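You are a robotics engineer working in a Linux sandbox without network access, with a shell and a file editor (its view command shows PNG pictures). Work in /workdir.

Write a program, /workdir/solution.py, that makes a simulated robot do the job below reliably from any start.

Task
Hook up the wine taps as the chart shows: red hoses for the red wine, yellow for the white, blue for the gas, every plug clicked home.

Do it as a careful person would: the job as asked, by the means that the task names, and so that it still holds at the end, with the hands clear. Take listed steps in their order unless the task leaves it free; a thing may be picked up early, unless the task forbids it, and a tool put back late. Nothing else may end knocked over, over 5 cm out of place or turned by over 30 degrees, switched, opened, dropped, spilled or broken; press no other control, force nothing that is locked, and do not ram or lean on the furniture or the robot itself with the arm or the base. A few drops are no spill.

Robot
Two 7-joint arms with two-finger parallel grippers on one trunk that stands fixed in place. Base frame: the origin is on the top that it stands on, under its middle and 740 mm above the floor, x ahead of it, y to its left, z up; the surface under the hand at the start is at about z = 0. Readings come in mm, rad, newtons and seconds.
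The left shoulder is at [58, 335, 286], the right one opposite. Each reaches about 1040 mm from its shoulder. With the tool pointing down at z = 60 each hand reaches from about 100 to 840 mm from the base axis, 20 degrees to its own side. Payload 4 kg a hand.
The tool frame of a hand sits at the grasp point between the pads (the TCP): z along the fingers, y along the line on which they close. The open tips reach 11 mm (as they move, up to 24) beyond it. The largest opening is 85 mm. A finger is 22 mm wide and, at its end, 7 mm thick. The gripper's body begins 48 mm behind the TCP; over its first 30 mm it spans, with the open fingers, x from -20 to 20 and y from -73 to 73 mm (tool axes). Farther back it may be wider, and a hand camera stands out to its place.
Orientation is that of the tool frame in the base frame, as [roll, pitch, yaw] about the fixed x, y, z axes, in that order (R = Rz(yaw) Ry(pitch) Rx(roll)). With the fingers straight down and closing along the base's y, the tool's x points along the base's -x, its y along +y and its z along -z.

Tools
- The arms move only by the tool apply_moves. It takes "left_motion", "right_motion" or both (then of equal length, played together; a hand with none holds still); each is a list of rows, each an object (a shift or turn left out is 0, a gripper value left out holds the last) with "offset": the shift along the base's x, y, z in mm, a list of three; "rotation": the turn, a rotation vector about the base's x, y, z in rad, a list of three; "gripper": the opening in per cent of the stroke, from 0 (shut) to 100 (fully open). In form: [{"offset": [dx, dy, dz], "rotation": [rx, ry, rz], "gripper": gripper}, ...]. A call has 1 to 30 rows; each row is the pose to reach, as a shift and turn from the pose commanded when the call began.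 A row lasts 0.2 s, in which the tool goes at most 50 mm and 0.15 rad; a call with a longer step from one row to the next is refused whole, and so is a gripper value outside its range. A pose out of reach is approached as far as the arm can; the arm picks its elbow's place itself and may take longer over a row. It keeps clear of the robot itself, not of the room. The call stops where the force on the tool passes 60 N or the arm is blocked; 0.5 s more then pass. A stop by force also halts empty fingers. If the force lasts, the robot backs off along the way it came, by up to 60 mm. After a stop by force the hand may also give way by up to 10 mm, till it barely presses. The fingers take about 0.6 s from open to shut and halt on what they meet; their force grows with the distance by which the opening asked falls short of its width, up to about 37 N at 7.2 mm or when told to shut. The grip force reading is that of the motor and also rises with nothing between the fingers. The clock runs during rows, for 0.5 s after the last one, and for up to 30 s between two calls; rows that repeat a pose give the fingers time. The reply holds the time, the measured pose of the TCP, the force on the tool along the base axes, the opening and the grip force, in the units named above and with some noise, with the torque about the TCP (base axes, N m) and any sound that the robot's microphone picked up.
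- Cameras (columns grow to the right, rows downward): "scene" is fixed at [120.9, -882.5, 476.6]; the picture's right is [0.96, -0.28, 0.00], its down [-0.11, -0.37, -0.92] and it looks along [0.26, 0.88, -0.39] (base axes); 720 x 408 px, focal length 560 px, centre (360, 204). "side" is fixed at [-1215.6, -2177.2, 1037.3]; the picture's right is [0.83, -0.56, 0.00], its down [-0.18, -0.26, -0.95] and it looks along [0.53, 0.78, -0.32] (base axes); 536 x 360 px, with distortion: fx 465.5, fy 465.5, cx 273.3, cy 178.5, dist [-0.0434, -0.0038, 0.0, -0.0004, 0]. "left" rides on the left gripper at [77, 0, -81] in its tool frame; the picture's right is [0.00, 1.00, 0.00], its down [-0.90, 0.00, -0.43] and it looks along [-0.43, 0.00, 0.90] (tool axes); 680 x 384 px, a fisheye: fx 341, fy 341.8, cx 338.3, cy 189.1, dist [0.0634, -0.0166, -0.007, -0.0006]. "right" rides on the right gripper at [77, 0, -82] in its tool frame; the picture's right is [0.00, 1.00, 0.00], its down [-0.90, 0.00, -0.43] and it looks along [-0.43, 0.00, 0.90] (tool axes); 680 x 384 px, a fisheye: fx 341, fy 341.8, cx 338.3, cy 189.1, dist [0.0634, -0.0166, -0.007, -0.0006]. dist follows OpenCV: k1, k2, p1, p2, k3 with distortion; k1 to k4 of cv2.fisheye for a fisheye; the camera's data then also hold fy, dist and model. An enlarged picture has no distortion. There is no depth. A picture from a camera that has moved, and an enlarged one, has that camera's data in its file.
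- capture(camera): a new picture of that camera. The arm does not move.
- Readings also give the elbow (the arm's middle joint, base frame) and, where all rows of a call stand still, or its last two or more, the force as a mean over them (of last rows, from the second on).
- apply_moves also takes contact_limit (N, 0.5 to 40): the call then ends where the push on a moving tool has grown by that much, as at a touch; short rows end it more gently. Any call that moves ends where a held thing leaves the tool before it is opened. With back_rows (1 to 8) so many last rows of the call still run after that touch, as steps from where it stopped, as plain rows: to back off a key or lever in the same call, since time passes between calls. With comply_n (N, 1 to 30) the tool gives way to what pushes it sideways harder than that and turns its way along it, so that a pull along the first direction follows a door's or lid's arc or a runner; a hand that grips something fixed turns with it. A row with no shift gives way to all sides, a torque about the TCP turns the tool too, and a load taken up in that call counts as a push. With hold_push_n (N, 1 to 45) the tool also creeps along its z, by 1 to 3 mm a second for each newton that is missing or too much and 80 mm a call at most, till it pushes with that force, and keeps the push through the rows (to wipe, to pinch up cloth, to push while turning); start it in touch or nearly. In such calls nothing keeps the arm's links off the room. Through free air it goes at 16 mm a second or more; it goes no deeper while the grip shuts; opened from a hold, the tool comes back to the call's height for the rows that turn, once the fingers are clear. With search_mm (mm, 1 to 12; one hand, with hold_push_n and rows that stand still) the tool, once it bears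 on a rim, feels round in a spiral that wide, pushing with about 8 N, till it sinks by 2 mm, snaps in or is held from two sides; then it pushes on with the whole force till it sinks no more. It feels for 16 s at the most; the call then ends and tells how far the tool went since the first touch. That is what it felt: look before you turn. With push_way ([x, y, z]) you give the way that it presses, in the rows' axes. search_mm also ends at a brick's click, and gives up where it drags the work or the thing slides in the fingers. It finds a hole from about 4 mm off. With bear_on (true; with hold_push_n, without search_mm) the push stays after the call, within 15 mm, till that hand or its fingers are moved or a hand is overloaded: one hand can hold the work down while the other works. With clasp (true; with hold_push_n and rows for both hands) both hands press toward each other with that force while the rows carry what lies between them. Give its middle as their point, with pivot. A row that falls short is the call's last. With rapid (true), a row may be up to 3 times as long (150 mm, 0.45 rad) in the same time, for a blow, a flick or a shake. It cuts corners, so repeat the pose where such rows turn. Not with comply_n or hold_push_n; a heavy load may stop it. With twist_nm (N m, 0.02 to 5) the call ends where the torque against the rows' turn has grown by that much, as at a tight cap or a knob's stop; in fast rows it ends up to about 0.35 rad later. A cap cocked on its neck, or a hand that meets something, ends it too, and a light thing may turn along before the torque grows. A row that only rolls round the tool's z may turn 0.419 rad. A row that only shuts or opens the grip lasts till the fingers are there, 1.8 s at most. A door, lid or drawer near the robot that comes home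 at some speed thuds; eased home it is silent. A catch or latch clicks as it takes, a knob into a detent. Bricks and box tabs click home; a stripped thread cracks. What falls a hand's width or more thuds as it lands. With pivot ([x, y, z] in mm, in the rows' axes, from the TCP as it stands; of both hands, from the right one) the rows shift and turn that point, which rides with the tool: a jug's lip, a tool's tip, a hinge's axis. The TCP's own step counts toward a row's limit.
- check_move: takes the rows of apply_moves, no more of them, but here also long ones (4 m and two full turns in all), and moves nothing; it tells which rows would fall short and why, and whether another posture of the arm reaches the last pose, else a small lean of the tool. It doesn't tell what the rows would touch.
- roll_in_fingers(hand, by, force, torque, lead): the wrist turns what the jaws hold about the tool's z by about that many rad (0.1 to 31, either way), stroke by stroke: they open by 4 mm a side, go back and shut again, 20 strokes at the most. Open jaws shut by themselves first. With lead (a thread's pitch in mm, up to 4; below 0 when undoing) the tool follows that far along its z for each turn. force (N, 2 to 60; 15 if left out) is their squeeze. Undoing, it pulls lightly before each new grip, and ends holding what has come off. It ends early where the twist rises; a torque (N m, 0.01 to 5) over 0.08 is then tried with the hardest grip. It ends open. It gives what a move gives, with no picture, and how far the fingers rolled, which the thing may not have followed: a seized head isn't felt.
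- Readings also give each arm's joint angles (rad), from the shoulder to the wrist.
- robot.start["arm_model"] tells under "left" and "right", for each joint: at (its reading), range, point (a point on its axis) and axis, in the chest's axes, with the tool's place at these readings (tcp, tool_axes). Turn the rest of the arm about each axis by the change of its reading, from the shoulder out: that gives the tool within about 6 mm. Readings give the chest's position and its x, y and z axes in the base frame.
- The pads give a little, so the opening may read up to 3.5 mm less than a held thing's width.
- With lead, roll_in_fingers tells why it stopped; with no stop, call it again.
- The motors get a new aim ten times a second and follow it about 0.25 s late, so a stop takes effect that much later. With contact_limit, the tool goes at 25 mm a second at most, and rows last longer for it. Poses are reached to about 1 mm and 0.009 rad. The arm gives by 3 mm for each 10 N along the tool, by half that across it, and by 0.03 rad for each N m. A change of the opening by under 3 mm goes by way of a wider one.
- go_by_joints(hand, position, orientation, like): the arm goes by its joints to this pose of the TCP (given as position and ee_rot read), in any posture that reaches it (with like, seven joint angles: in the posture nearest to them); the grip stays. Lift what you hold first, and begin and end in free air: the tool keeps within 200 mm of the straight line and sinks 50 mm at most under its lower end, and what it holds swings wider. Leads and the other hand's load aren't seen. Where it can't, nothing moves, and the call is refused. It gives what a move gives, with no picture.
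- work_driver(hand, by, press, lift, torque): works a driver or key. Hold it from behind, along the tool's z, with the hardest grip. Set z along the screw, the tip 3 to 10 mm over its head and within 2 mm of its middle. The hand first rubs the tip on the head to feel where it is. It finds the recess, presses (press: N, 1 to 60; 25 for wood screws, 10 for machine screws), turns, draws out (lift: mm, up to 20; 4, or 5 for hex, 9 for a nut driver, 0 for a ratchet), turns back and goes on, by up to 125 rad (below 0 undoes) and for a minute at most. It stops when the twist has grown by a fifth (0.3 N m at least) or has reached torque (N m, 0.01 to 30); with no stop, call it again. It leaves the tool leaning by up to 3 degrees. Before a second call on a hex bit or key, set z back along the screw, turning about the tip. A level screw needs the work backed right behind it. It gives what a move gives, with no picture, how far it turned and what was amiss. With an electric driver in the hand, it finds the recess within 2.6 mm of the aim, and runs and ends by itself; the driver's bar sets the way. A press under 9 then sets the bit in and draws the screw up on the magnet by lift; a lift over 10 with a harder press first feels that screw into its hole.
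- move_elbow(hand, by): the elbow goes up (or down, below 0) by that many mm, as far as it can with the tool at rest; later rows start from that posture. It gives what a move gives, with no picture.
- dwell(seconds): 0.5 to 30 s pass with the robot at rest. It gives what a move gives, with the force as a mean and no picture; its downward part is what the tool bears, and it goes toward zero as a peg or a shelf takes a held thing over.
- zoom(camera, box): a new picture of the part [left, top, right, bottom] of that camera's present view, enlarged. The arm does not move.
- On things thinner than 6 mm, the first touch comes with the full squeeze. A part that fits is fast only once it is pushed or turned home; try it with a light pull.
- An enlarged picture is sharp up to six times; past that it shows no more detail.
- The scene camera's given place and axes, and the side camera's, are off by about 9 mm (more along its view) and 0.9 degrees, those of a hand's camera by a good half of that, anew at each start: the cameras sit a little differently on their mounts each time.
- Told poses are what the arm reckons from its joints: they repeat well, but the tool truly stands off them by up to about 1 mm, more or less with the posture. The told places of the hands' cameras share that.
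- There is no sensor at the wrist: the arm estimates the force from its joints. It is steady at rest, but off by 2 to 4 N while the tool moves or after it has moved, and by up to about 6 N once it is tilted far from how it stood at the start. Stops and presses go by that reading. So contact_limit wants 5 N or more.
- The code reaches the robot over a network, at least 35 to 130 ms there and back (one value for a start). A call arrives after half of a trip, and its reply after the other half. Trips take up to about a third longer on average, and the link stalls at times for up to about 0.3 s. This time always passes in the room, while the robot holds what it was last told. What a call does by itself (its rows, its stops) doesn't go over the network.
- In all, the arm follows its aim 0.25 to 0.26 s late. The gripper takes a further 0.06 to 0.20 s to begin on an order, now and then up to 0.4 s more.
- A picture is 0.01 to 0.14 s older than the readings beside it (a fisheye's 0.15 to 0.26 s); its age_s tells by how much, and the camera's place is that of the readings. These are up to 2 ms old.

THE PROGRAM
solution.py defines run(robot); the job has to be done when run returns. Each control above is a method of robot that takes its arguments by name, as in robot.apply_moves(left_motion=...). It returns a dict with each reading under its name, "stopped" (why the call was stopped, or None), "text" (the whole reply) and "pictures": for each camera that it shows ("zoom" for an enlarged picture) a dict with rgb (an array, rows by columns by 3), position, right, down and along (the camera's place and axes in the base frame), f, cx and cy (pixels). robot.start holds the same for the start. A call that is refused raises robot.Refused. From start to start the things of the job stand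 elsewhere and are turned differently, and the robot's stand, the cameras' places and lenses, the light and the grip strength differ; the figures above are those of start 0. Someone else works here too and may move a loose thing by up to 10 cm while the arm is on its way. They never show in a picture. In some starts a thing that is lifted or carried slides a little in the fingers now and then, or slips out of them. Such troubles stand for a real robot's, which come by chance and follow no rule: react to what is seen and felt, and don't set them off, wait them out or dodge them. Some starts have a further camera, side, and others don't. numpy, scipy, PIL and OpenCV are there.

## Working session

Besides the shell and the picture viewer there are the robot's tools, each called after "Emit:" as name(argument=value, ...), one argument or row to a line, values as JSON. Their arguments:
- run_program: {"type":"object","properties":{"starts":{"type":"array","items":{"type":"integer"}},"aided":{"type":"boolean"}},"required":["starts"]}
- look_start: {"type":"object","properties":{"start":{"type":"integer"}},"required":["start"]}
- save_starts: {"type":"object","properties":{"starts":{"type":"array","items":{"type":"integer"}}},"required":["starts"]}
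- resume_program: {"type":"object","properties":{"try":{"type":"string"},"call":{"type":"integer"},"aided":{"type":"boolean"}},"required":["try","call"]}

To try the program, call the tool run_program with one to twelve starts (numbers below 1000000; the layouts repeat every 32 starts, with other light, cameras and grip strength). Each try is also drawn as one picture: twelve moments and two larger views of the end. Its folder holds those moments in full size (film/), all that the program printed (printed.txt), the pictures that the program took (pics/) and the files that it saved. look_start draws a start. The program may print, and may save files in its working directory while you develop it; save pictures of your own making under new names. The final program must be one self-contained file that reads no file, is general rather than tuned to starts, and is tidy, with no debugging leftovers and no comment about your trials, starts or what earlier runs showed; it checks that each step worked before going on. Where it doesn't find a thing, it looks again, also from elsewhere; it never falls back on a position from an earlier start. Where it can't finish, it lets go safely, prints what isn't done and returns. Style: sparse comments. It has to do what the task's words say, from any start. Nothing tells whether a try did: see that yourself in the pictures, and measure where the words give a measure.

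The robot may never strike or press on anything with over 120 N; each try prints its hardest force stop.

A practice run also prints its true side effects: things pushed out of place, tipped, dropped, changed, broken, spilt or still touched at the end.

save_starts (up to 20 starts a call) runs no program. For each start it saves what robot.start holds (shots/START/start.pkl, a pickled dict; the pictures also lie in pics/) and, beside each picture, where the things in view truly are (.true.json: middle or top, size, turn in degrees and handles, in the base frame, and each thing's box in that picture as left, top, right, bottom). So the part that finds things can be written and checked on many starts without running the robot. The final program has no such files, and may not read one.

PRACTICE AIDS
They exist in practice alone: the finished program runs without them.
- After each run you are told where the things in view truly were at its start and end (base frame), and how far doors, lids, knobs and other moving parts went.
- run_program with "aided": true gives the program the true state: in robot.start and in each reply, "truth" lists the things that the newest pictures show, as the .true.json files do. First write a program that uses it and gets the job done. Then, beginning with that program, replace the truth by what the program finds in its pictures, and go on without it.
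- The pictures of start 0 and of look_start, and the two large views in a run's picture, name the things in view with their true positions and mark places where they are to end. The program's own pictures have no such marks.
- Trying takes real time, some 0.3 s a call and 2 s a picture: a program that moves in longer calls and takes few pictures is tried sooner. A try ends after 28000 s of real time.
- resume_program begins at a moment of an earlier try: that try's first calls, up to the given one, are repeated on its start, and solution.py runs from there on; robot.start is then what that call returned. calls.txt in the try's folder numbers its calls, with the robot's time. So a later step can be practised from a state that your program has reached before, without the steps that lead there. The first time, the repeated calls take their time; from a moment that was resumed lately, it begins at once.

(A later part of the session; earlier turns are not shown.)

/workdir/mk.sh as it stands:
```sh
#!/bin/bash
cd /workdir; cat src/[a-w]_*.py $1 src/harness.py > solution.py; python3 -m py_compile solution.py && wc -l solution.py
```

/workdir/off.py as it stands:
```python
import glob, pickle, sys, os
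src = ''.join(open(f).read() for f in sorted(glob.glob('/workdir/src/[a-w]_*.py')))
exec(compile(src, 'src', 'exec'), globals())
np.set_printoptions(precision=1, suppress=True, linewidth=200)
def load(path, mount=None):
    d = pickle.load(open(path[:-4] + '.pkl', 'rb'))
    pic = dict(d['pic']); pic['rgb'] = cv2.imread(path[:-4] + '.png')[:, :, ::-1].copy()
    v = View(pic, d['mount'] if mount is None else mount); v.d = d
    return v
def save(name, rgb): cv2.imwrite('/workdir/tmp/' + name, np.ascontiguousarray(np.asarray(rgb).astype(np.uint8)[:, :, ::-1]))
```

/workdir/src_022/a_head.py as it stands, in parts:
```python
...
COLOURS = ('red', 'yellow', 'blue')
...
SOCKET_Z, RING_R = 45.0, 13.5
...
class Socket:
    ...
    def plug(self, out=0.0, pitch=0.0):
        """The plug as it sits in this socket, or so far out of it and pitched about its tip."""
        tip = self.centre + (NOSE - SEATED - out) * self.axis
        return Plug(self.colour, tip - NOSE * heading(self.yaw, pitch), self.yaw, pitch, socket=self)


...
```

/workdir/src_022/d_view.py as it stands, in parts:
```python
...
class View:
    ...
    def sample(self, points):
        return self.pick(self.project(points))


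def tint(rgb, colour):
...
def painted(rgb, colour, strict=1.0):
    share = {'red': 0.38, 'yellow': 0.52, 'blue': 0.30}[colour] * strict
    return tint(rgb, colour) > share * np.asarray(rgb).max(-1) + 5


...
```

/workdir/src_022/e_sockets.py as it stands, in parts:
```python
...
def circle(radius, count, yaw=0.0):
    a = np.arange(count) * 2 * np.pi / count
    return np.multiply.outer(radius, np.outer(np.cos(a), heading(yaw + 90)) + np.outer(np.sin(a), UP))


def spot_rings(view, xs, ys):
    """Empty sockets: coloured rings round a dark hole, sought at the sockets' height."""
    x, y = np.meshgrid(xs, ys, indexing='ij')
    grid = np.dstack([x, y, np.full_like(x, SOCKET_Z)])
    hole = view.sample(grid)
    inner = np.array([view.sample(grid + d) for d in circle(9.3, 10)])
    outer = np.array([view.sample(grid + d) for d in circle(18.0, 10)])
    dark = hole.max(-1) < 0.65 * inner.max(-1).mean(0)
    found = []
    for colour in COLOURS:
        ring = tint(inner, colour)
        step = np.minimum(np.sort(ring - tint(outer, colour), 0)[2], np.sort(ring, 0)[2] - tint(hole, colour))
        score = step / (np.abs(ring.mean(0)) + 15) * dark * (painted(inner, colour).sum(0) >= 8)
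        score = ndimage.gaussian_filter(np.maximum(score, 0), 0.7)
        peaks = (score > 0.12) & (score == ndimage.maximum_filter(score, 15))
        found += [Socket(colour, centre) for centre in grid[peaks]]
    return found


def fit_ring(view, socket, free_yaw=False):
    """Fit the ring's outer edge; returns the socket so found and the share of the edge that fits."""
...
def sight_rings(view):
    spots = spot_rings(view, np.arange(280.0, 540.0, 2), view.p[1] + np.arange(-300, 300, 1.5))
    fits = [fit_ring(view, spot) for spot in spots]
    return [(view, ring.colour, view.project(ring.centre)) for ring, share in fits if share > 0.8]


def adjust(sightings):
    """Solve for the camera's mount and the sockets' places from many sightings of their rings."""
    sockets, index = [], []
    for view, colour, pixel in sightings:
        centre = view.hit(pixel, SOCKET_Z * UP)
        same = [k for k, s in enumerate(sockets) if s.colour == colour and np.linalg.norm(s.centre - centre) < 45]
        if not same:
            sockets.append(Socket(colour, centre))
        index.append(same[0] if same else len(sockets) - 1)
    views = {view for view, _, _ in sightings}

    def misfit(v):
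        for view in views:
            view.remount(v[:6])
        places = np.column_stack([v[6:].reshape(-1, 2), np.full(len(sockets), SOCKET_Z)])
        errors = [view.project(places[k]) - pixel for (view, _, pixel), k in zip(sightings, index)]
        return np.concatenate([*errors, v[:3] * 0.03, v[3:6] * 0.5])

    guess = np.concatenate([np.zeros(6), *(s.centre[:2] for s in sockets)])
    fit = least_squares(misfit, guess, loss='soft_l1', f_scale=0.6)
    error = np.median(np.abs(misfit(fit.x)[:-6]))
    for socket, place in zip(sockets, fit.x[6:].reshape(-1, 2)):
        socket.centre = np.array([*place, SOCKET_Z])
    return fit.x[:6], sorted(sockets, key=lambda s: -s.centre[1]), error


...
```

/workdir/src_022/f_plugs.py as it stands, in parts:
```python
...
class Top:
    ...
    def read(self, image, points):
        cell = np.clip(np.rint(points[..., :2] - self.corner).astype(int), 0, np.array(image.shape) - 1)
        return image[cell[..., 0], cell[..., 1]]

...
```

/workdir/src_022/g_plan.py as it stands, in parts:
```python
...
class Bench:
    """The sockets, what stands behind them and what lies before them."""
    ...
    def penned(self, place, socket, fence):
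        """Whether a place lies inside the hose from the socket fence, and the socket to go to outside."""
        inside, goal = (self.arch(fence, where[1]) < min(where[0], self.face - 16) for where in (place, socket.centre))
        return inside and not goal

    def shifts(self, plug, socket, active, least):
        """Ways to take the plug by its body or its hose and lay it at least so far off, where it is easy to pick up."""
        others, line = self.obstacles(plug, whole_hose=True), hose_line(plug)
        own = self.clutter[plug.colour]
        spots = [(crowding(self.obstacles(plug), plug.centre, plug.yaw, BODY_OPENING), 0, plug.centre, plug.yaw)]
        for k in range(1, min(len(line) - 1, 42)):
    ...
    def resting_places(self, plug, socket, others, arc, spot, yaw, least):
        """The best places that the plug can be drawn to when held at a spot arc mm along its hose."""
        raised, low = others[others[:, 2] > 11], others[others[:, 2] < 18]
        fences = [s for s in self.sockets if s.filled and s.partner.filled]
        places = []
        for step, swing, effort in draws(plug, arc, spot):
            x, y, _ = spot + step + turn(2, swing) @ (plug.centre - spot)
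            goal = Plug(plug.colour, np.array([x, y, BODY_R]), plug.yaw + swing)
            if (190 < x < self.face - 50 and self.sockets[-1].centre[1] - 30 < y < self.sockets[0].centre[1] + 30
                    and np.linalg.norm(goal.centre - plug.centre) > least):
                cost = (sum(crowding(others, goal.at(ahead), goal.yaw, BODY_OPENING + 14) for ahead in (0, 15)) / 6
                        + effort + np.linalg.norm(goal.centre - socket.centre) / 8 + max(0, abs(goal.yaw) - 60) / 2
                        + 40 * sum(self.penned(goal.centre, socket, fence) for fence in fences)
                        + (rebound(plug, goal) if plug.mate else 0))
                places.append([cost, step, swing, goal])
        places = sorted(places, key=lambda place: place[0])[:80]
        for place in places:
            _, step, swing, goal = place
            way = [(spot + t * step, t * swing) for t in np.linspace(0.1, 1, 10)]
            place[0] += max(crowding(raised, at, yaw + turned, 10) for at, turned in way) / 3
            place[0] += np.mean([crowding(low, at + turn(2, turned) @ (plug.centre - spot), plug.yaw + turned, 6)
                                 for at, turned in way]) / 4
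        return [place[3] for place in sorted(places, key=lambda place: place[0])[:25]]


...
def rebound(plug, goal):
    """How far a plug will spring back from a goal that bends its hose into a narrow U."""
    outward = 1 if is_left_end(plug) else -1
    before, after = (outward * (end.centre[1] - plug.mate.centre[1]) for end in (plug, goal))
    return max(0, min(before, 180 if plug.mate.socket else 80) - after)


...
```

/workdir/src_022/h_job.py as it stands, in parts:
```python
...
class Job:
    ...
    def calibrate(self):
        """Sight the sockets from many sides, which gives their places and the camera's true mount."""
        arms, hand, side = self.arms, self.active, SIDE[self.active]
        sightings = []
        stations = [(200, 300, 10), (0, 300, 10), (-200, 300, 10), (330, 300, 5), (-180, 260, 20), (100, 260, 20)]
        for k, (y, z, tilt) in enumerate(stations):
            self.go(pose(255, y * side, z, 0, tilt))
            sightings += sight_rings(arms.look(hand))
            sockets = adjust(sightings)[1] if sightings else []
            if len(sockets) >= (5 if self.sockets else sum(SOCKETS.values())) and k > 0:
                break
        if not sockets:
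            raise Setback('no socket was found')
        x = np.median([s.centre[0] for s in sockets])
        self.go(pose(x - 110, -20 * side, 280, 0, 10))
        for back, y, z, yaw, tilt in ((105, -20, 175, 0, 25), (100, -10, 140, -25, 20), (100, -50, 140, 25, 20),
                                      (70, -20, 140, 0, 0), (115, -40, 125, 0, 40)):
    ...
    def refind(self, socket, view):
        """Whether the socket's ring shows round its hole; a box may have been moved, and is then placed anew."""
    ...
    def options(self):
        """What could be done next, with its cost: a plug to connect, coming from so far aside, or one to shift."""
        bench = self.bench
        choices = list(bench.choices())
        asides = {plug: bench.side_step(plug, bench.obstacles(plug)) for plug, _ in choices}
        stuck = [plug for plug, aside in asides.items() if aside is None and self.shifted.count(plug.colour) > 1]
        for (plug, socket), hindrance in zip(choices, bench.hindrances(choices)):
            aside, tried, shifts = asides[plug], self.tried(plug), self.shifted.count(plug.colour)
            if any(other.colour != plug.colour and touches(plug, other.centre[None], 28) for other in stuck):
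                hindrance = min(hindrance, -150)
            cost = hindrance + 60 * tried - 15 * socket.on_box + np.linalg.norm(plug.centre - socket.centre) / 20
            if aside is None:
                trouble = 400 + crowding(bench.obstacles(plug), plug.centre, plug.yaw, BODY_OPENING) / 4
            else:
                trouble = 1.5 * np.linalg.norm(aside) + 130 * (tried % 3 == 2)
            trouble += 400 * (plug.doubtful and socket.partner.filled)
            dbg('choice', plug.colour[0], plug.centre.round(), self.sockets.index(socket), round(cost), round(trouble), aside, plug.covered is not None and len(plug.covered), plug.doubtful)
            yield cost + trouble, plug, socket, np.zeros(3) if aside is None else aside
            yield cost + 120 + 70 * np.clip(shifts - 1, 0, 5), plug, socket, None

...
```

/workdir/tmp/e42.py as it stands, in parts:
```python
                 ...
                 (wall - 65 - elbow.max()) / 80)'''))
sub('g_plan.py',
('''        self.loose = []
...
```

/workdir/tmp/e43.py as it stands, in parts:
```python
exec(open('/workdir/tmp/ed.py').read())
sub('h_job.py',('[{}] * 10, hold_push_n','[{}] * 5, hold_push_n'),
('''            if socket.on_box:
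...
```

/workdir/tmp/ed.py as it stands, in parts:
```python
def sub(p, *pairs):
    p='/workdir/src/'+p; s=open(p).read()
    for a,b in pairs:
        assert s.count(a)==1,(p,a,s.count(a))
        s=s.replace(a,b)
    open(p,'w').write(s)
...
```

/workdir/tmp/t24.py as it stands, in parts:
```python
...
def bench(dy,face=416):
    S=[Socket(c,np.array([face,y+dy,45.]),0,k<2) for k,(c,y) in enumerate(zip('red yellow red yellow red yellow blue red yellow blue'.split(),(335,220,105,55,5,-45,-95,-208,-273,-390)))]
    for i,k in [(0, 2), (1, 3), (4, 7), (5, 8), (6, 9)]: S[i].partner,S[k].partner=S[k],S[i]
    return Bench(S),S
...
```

```bash
cd /workdir; nproc; cat > tmp/t42.py <<'EOF'
exec(open('/workdir/off.py').read())
import multiprocessing as mp, collections
def spots(view,xs,ys,dk,thr):
    x, y = np.meshgrid(xs, ys, indexing='ij')
    grid = np.dstack([x, y, np.full_like(x, SOCKET_Z)])
    hole = view.sample(grid)
    inner = np.array([view.sample(grid + d) for d in circle(9.3, 10)])
    outer = np.array([view.sample(grid + d) for d in circle(18.0, 10)])
    dark = hole.max(-1) < dk * inner.max(-1).mean(0)
    found = []
    for colour in COLOURS:
        ring = tint(inner, colour)
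        step = np.minimum(np.sort(ring - tint(outer, colour), 0)[2], np.sort(ring, 0)[2] - tint(hole, colour))
        score = step / (np.abs(ring.mean(0)) + 15) * dark * (painted(inner, colour).sum(0) >= 8)
        score = ndimage.gaussian_filter(np.maximum(score, 0), 0.7)
        peaks = (score > thr) & (score == ndimage.maximum_filter(score, 15))
        found += [(Socket(colour, centre),s) for centre,s in zip(grid[peaks],score[peaks])]
    return found
def one(run):
    fs=sorted(glob.glob(run+'/p*.pkl')); D=[pickle.load(open(f,'rb')) for f in fs]
    S=next((d['sockets'] for d in D if d['sockets']),None)
    out=[]
    if not S: return out
    for f,d in zip(fs,D):
        if d['tag']!='calibrate': continue
        v=load(f)
        for s,sc in spots(v,np.arange(280.0, 540.0, 2), v.p[1] + np.arange(-300, 300, 1.5),0.8,0.02):
            r,sh=fit_ring(v,s)
            dist=[np.linalg.norm(c-r.centre)+1e3*(col!=r.colour) for col,c,_,_ in S]
            out.append((f,r.colour,int(np.argmin(dist)),min(dist),sc,sh,r.centre))
    return out
runs=sorted(glob.glob('/workdir/runs/01[5789]_*')+glob.glob('/workdir/runs/022_*'))
with mp.Pool(8) as P: res=sum(P.map(one,runs),[])
pickle.dump(res,open('/workdir/tmp/rings42.pkl','wb'))
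good=[r for r in res if r[5]>0.8 and r[3]<30]; bad=[r for r in res if r[5]>0.8 and r[3]>=30]
for c in COLOURS: print(c,np.histogram([r[4] for r in good if r[1]==c],[0,.04,.06,.08,.12,.2,.3,1])[0])
print('bad',len(bad))
for r in bad: print(r)
print('weak unverified', collections.Counter((r[1],r[3]<30) for r in res if r[5]<=0.8))
print(sorted([round(r[5],2) for r in res if r[3]>=30])[-20:])
EOF
time python3 tmp/t42.py
```

```text
2
red [   1    0    1    6   22   60 2321]
yellow [   1    0    0    2    7   70 2602]
blue [  2   3   5  14  64 100 700]
bad 20
('/workdir/runs/015_start11/p0036.pkl', 'blue', 6, np.float64(34.71173533674672), np.float32(0.7003309), np.float64(1.0), array([ 430.4, -227.4,   45. ]))
('/workdir/runs/015_start24/p0040.pkl', 'yellow', 8, np.float64(30.768383902704368), np.float32(0.55637854), np.float64(1.0), array([ 430.6, -250.1,   45. ]))
('/workdir/runs/017_start32/p0030.pkl', 'red', 7, np.float64(31.787892945878724), np.float32(0.8100884), np.float64(1.0), array([ 425.1, -237.5,   45. ]))
('/workdir/runs/017_start52/p0058.pkl', 'yellow', 1, np.float64(30.631411341319808), np.float32(0.43554232), np.float64(1.0), array([421.8, 250.1,  45. ]))
('/workdir/runs/018_start41/p0030.pkl', 'red', 7, np.float64(30.244922729879157), np.float32(0.7392683), np.float64(1.0), array([ 344.5, -183.8,   45. ]))
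('/workdir/runs/018_start41/p0030.pkl', 'red', 0, np.float64(33.46886321956736), np.float32(0.41969013), np.float64(1.0), array([343.5, 309.7,  45. ]))
('/workdir/runs/018_start41/p0030.pkl', 'yellow', 8, np.float64(33.90995133713662), np.float32(0.60188186), np.float64(1.0), array([ 345. , -242.8,   45. ]))
('/workdir/runs/018_start60/p0058.pkl', 'red', 7, np.float64(33.575111728293265), np.float32(0.82536453), np.float64(1.0), array([ 439.9, -230.9,   45. ]))
('/workdir/runs/018_start75/p0015.pkl', 'red', 7, np.float64(32.61690038434492), np.float32(0.4181909), np.float64(1.0), array([ 405.2, -275.6,   45. ]))
('/workdir/runs/018_start75/p0021.pkl', 'blue', 6, np.float64(34.71369352899056), np.float32(0.35600594), np.float64(1.0), array([ 401.8, -161.8,   45. ]))
('/workdir/runs/018_start75/p0024.pkl', 'red', 7, np.float64(37.19779150761553), np.float32(0.26804835), np.float64(0.8555555555555555), array([ 402.7, -271.7,   45. ]))
('/workdir/runs/018_start75/p0027.pkl', 'red', 0, np.float64(30.00726795317132), np.float32(0.46978784), np.float64(1.0), array([394.1, 215.7,  45. ]))
('/workdir/runs/018_start86/p0058.pkl', 'yellow', 8, np.float64(34.919422414377465), np.float32(0.65892154), np.float64(1.0), array([ 431.3, -304.6,   45. ]))
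('/workdir/runs/019_start101/p0059.pkl', 'yellow', 1, np.float64(31.67297561667609), np.float32(0.5070101), np.float64(1.0), array([426.7, 234.6,  45. ]))
('/workdir/runs/019_start72/p0069.pkl', 'blue', 9, np.float64(30.44259649896501), np.float32(0.70677793), np.float64(1.0), array([ 429. , -314.5,   45. ]))
('/workdir/runs/019_start92/p0029.pkl', 'red', 0, np.float64(34.660348291736575), np.float32(0.3837262), np.float64(0.9333333333333333), array([396.2, 302.6,  45. ]))
('/workdir/runs/022_start137/p0043.pkl', 'red', 0, np.float64(31.372187105793454), np.float32(0.38415706), np.float64(0.9777777777777777), array([346.5, 308.7,  45. ]))
('/workdir/runs/022_start146/p0036.pkl', 'red', 0, np.float64(37.40137729185364), np.float32(0.46856347), np.float64(0.9555555555555556), array([391.1, 211.2,  45. ]))
('/workdir/runs/022_start146/p0036.pkl', 'yellow', 5, np.float64(30.568665612157456), np.float32(0.6297755), np.float64(1.0), array([ 390.7, -126.4,   45. ]))
('/workdir/runs/022_start154/p0059.pkl', 'red', 2, np.float64(38.08195022006285), np.float32(0.81736654), np.float64(1.0), array([443.8, 181.5,  45. ]))
weak unverified Counter({('yellow', np.True_): 116, ('red', np.True_): 80, ('red', np.False_): 39, ('blue', np.True_): 33, ('yellow', np.False_): 5, ('blue', np.False_): 3})
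[np.float64(0.86), np.float64(0.93), np.float64(0.96), np.float64(0.98), np.float64(1.0), np.float64(1.0), np.float64(1.0), np.float64(1.0), np.float64(1.0), np.float64(1.0), np.float64(1.0), np.float64(1.0), np.float64(1.0), np.float64(1.0), np.float64(1.0), np.float64(1.0), np.float64(1.0), np.float64(1.0), np.float64(1.0), np.float64(1.0)]
real	1m47.862s
user	3m25.351s
sys	0m4.782s
```

```bash
cd /workdir; cat tmp/ed.py; python3 - <<'EOF'
exec(open('/workdir/tmp/ed.py').read())
EOF
cat > tmp/t43.py <<'EOF'
exec(open('/workdir/off.py').read())
import multiprocessing as mp, collections
exec(open('/workdir/src/e_sockets.py').read().replace('0.65 * inner','0.75 * inner').replace('score > 0.12','score > 0.06').replace('def adjust(sightings)','def adjust(sightings,a=0.03,b=0.5)').replace('v[:3] * 0.03, v[3:6] * 0.5','v[:3] * a, v[3:6] * b'))
def one(run):
    fs=sorted(glob.glob(run+'/p*.pkl')); D=[pickle.load(open(f,'rb')) for f in fs]
    S=next((d['sockets'] for d in D if d['sockets']),None)
    if not S: return []
    face=np.median([s[1][0] for s in S]); out=[]
    for hand in ('right','left'):
        F=[f for f,d in zip(fs,D) if d['tag']=='calibrate' and d['hand']==hand and d['pose'][0][2]>240]
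        if not F: continue
        sg=[]; 
        for k,f in enumerate(F[:6]):
            sg+=sight_rings(load(f))
            if k>0 and len(adjust(sg)[1])>=(10 if hand=='right' else 5): break
        r=[]
        for a,b in ((0.03,0.5),(0.1,1),(0.3,2),(100,100)):
            m,s,e=adjust(sg,a,b); r.append(np.median([q.centre[0] for q in s])-face)
        out.append((run,hand,k+1,len(s),*r))
    return out
runs=sorted(glob.glob('/workdir/runs/01[5789]_*')+glob.glob('/workdir/runs/022_*'))
with mp.Pool(2) as P: res=sum(P.map(one,runs),[])
E=np.array([r[4:] for r in res]); print('rms',np.sqrt((E**2).mean(0)),'max',E.max(0),'min',E.min(0))
print(collections.Counter((r[1],r[2],r[3]) for r in res))
EOF
time python3 tmp/t43.py
```

```text
def sub(p, *pairs):
    p='/workdir/src/'+p; s=open(p).read()
    for a,b in pairs:
        assert s.count(a)==1,(p,a,s.count(a))
        s=s.replace(a,b)
    open(p,'w').write(s)
def between(p,a,b,new):
    p='/workdir/src/'+p; s=open(p).read(); i=s.index(a); j=s.index(b,i) if b else len(s)
    open(p,'w').write(s[:i]+new+s[j:])
rms [4.7 4.7 4.6 4.9] max [11.4 11.8 11.8 10.9] min [-12.9 -13.1 -13.3 -14.5]
Counter({('right', 3, 10): 42, ('left', 2, 9): 37, ('right', 2, 10): 8, ('left', 2, 7): 7, ('left', 2, 8): 6, ('left', 2, 10): 6, ('right', 4, 10): 3, ('right', 5, 10): 3, ('right', 3, 9): 1, ('left', 2, 5): 1, ('right', 4, 9): 1})
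real	0m59.669s
user	1m46.180s
sys	0m1.225s
```

```bash
cd /workdir; python3 - <<'EOF'
exec(open('/workdir/tmp/ed.py').read())
sub('e_sockets.py',('0.65 * inner','0.75 * inner'),('score > 0.12','score > 0.06'),
 ('''def adjust(sightings):
    """Solve for the camera's mount and the sockets' places from many sightings of their rings."""''',
  '''def adjust(sightings, trust=1.0):
    """Solve for the camera's mount and the sockets' places; with more trust the told mount is kept."""'''),
 ('v[:3] * 0.03, v[3:6] * 0.5','trust * 0.03 * v[:3], trust * 0.5 * v[3:6]'))
sub('h_job.py',('adjust(sightings)[1] if sightings','adjust(sightings, trust=10)[1] if sightings'))
EOF
python3 tmp/t28.py 022_start139:275 022_start139:315 022_start139:351 022_start139:411 022_start139:453 022_start139:489 022_start139:523
```

```text
(no output)
```

View /workdir/tmp/m.png

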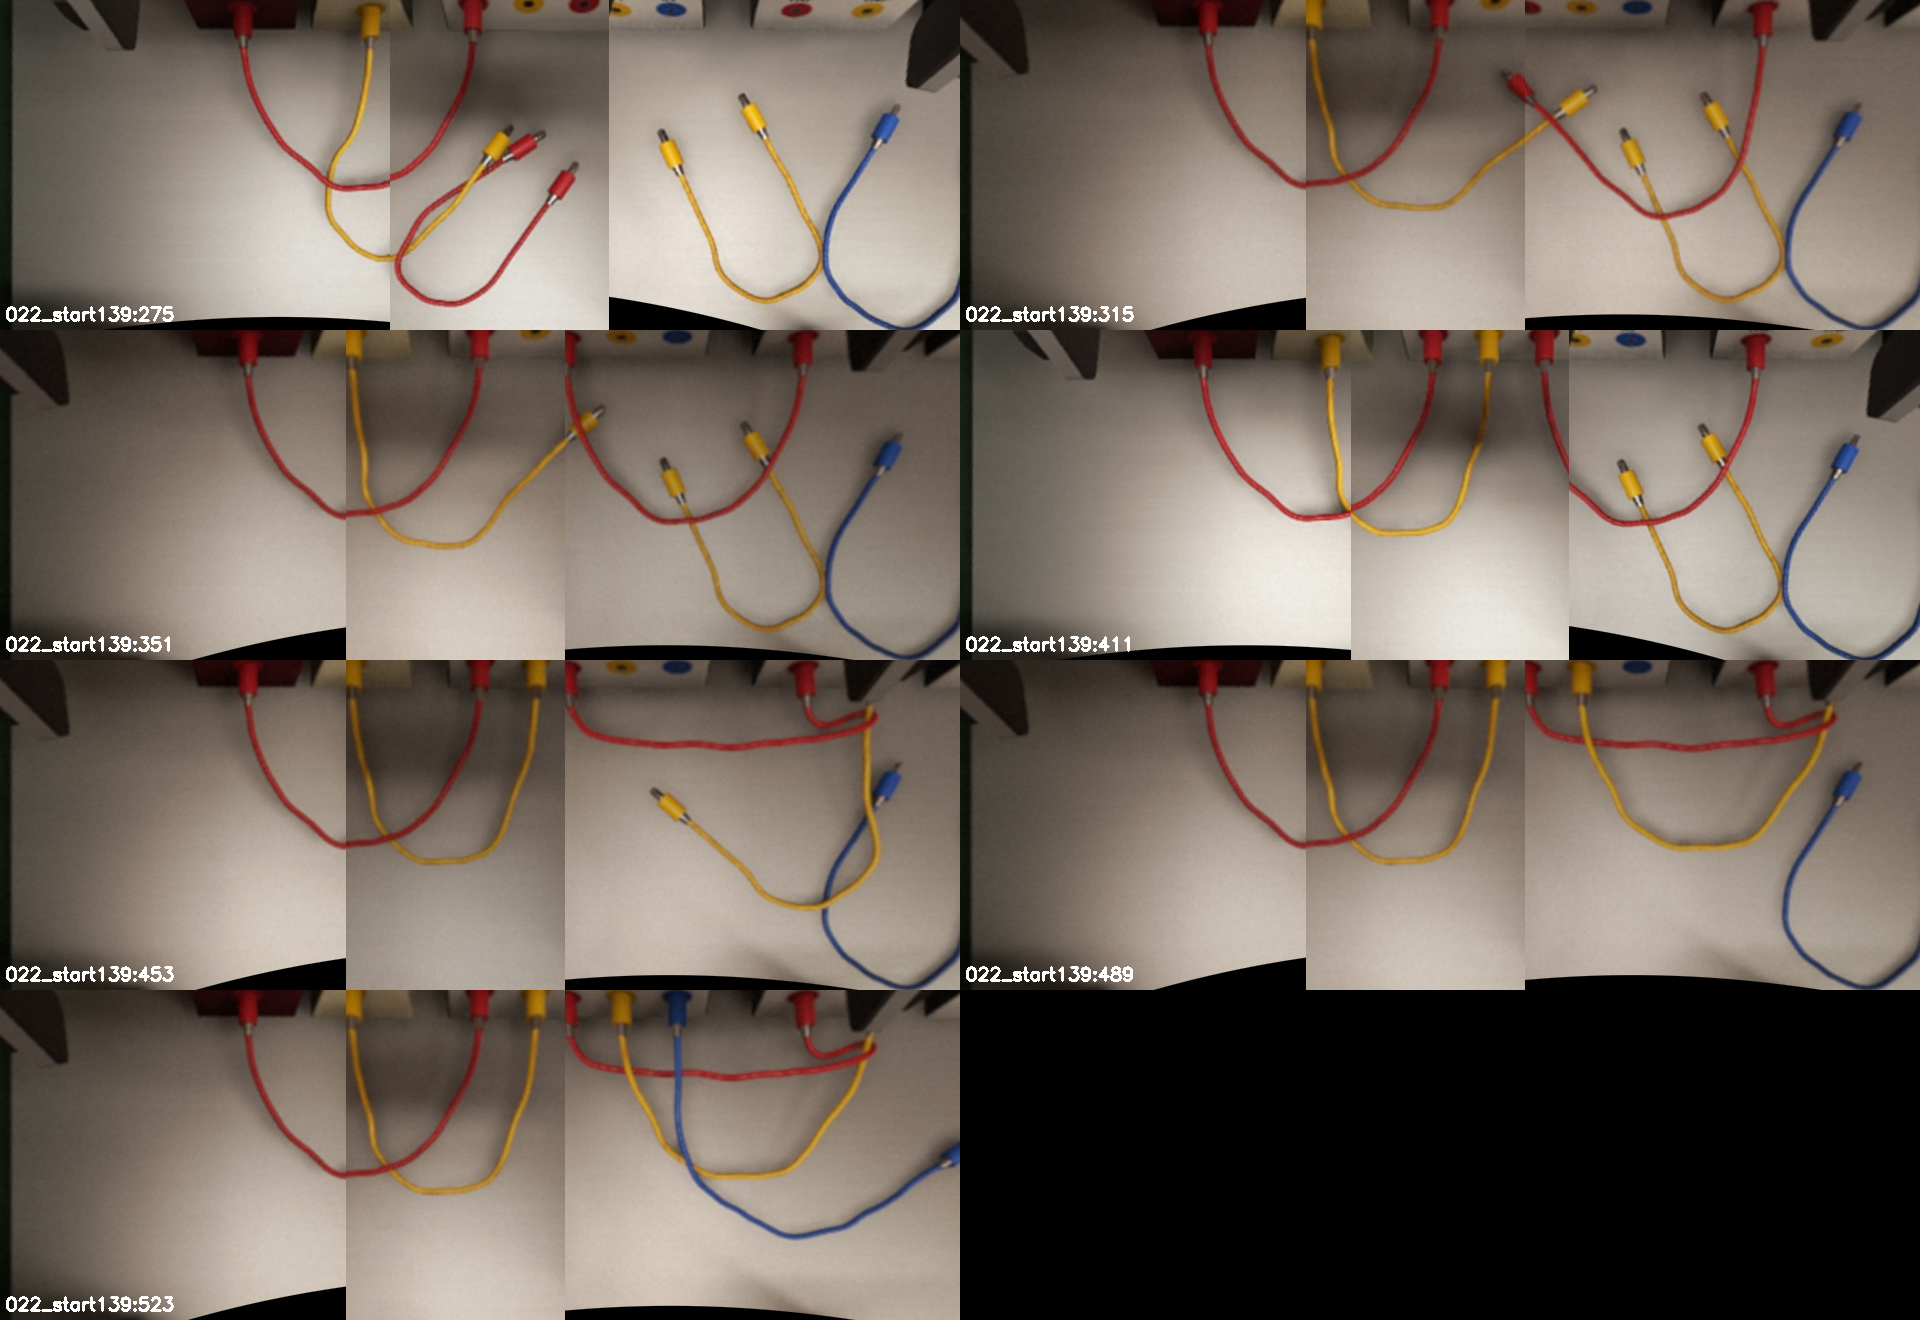

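```bash
cd /workdir; cat > tmp/t44.py <<'EOF'
exec(open('/workdir/off.py').read()); import re
for run in sorted(glob.glob('/workdir/runs/01[5789]_*')+glob.glob('/workdir/runs/022_*')):
    L=open(run+'/log.txt').read().split('\n')
    for l in L:
        m=re.match(r'\s*\[(\d+)\] CONNECT (\w+) \[([^\]]*)\] (\d) (.*)',l)
        if not m: continue
        n=int(m[1]); f=f'{run}/p{n:04d}.pkl'
        if not os.path.exists(f): continue
        d=pickle.load(open(f,'rb'))
        S=[Socket(c,np.array(p),y,k<2,None,fl) for k,(c,p,y,fl) in enumerate(d['sockets'])]
        for i,k in [(0,2),(1,3),(4,7),(5,8),(6,9)]: S[i].partner,S[k].partner=S[k],S[i]
        B=Bench(S); c=np.array(m[3].split(),float); s=S[int(m[4])]
        pen=[k for k,f in enumerate(S) if f.filled and f.partner.filled and f.centre[1]>f.partner.centre[1] and B.penned(c,s,f)]
        if pen:
            ch=[x for x in L if x.strip().startswith(f'[{n}] choice {m[2][0]}') and re.search(r'\] %s '%m[4],x[10:])]
            print(run[14:],n,m[2],c,m[4],'fence',pen,[x.split()[-2] for x in ch])
EOF
python3 tmp/t44.py
```

```text
015_start11 404 red [ 327.8 -217.1    8.4] 4 fence [5, 6] [']']
015_start17 320 yellow [ 342.7 -148.3    8.4] 8 fence [4] [']']
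015_start6 225 yellow [ 342.2 -193.1    8.4] 5 fence [6] ['0.]']
015_start7 197 yellow [ 342.3 -150.7    8.4] 5 fence [6] ['0.]']
017_start33 311 red [349.5 124.1   8.4] 4 fence [1] [']']
017_start43 593 yellow [ 314.9 -167.1    8.4] 3 fence [5] [']']
018_start75 357 yellow [ 324.8 -272.4    8.4] 8 fence [4] ['3']
019_start107 379 yellow [ 326.5 -274.5    8.4] 8 fence [4] ['4']
022_start139 411 yellow [ 322.6 -273.4    8.4] 8 fence [4] ['4']
```

```bash
cd /workdir; python3 - <<'EOF'
exec(open('/workdir/tmp/ed.py').read())
sub('g_plan.py',
('''        return inside and not goal

''','''        return inside and not goal

    def fences(self, place, socket):
        """How many connected hoses a plug would drag along on its way from a place to a socket."""
        return sum(self.penned(place, socket, s) for s in self.sockets if s.filled and s.partner.filled) / 2

'''),
('''        fences = [s for s in self.sockets if s.filled and s.partner.filled]
''',''),
('''                        + 40 * sum(self.penned(goal.centre, socket, fence) for fence in fences)
                        + (rebound(plug, goal) if plug.mate else 0))''',
'''                        + 100 * self.fences(goal.centre, socket) + (rebound(plug, goal) if plug.mate else 0))'''))
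sub('h_job.py',
('''            trouble += 400 * (plug.doubtful and socket.partner.filled)
''','''            trouble += 400 * (plug.doubtful and socket.partner.filled)
            trouble += 200 * (shifts < 3 and bench.fences(plug.centre, socket) > 0)
'''))
EOF
cat mkres.sh; sed -n 398,412p runs/022_start139/calls_full.txt | cut -c1-100
```

```text
#!/bin/bash
cd /workdir; python3 tmp/res.py $1 $2 && ./mk.sh "tmp/resume_state.py $3"
[398] t=652.3 zoom right box=[245, 174, 412, 341] 
[399] t=662.0 apply_moves right hold_push_n=20 search_mm=6 p=[394.5, -45.6, 64.4] rpy=[-3.119, 0.232
[400] t=663.0 apply_moves right  p=[394.6, -45.5, 64.4] rpy=[-3.119, 0.232, -3.126] F=[-1.7, -0.1, 1
[401] t=673.6 apply_moves right contact_limit=8 p=[302.8, -45.5, 300.3] rpy=[-3.121, 0.232, -3.124] 
[402] t=675.0 apply_moves right  p=[302.9, -45.5, 300.1] rpy=[-3.121, 0.23, -3.124] F=[-0.2, 0.2, 0.
[403] t=676.5 apply_moves right  p=[302.8, -250.6, 285.1] rpy=[3.134, -0.228, 2.921] F=[-1.0, 1.3, 0
[404] t=677.6 dwell None  
[405] t=677.6 capture right  
[406] t=680.1 apply_moves right  p=[243.2, -25.7, 284.9] rpy=[-3.138, -0.227, -3.138] F=[-1.6, 0.8, 
[407] t=681.1 dwell None  
[408] t=681.1 capture right  
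[409] t=683.0 apply_moves right  p=[303.5, 199.7, 285.2] rpy=[-3.14, -0.229, -3.138] F=[-1.7, 0.9, 1
[410] t=684.0 dwell None  
[411] t=684.0 capture right  
[412] t=690.0 go_by_joints right  p=[341.6, -64.6, 467.4] rpy=[3.124, 0.277, 3.084] F=[-0.8, 0.1, 1.
```

```bash
cd /workdir; cat > tmp/t45.py <<'EOF'
exec(open('/workdir/off.py').read()); import re, collections, multiprocessing as mp
def dbg(*a): pass
def one(run):
    out=[]
    for l in open(run+'/log.txt'):
        m=re.match(r'\s*\[(\d+)\] inspect (\d) (\w+) (.*)',l)
        if not m: continue
        f=f'{run}/p{int(m[1]):04d}.pkl'
        if not os.path.exists(f): continue
        v=load(f); J=Job.__new__(Job)
        J.sockets=[Socket(c,np.array(p),y,False,None,fl) for k,(c,p,y,fl) in enumerate(v.d['sockets'])]
        out.append((m[3],J.refind(J.sockets[int(m[2])],v),int(m[2])<2,f))
    return out
runs=sorted(glob.glob('/workdir/runs/01[789]_*')+glob.glob('/workdir/runs/022_*'))
with mp.Pool(2) as P: res=sum(P.map(one,runs),[])
print(collections.Counter(r[:3] for r in res))
print([r for r in res if (r[0]=='True')==r[1]])
EOF
time python3 tmp/t45.py; ./mk.sh
```

```text
Counter({('True', False, False): 387, ('False', True, False): 197, ('True', False, True): 95, ('False', True, True): 43, ('False', False, True): 9})
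[('False', False, True, '/workdir/runs/019_start71/p0074.pkl'), ('False', False, True, '/workdir/runs/019_start72/p0083.pkl'), ('False', False, True, '/workdir/runs/019_start93/p0075.pkl'), ('False', False, True, '/workdir/runs/019_start94/p0077.pkl'), ('False', False, True, '/workdir/runs/022_start131/p0074.pkl'), ('False', False, True, '/workdir/runs/022_start136/p0083.pkl'), ('False', False, True, '/workdir/runs/022_start136/p0092.pkl'), ('False', False, True, '/workdir/runs/022_start140/p0148.pkl'), ('False', False, True, '/workdir/runs/022_start157/p0075.pkl')]
1578 solution.py
real	0m4.877s
user	0m8.667s
sys	0m0.430s
```

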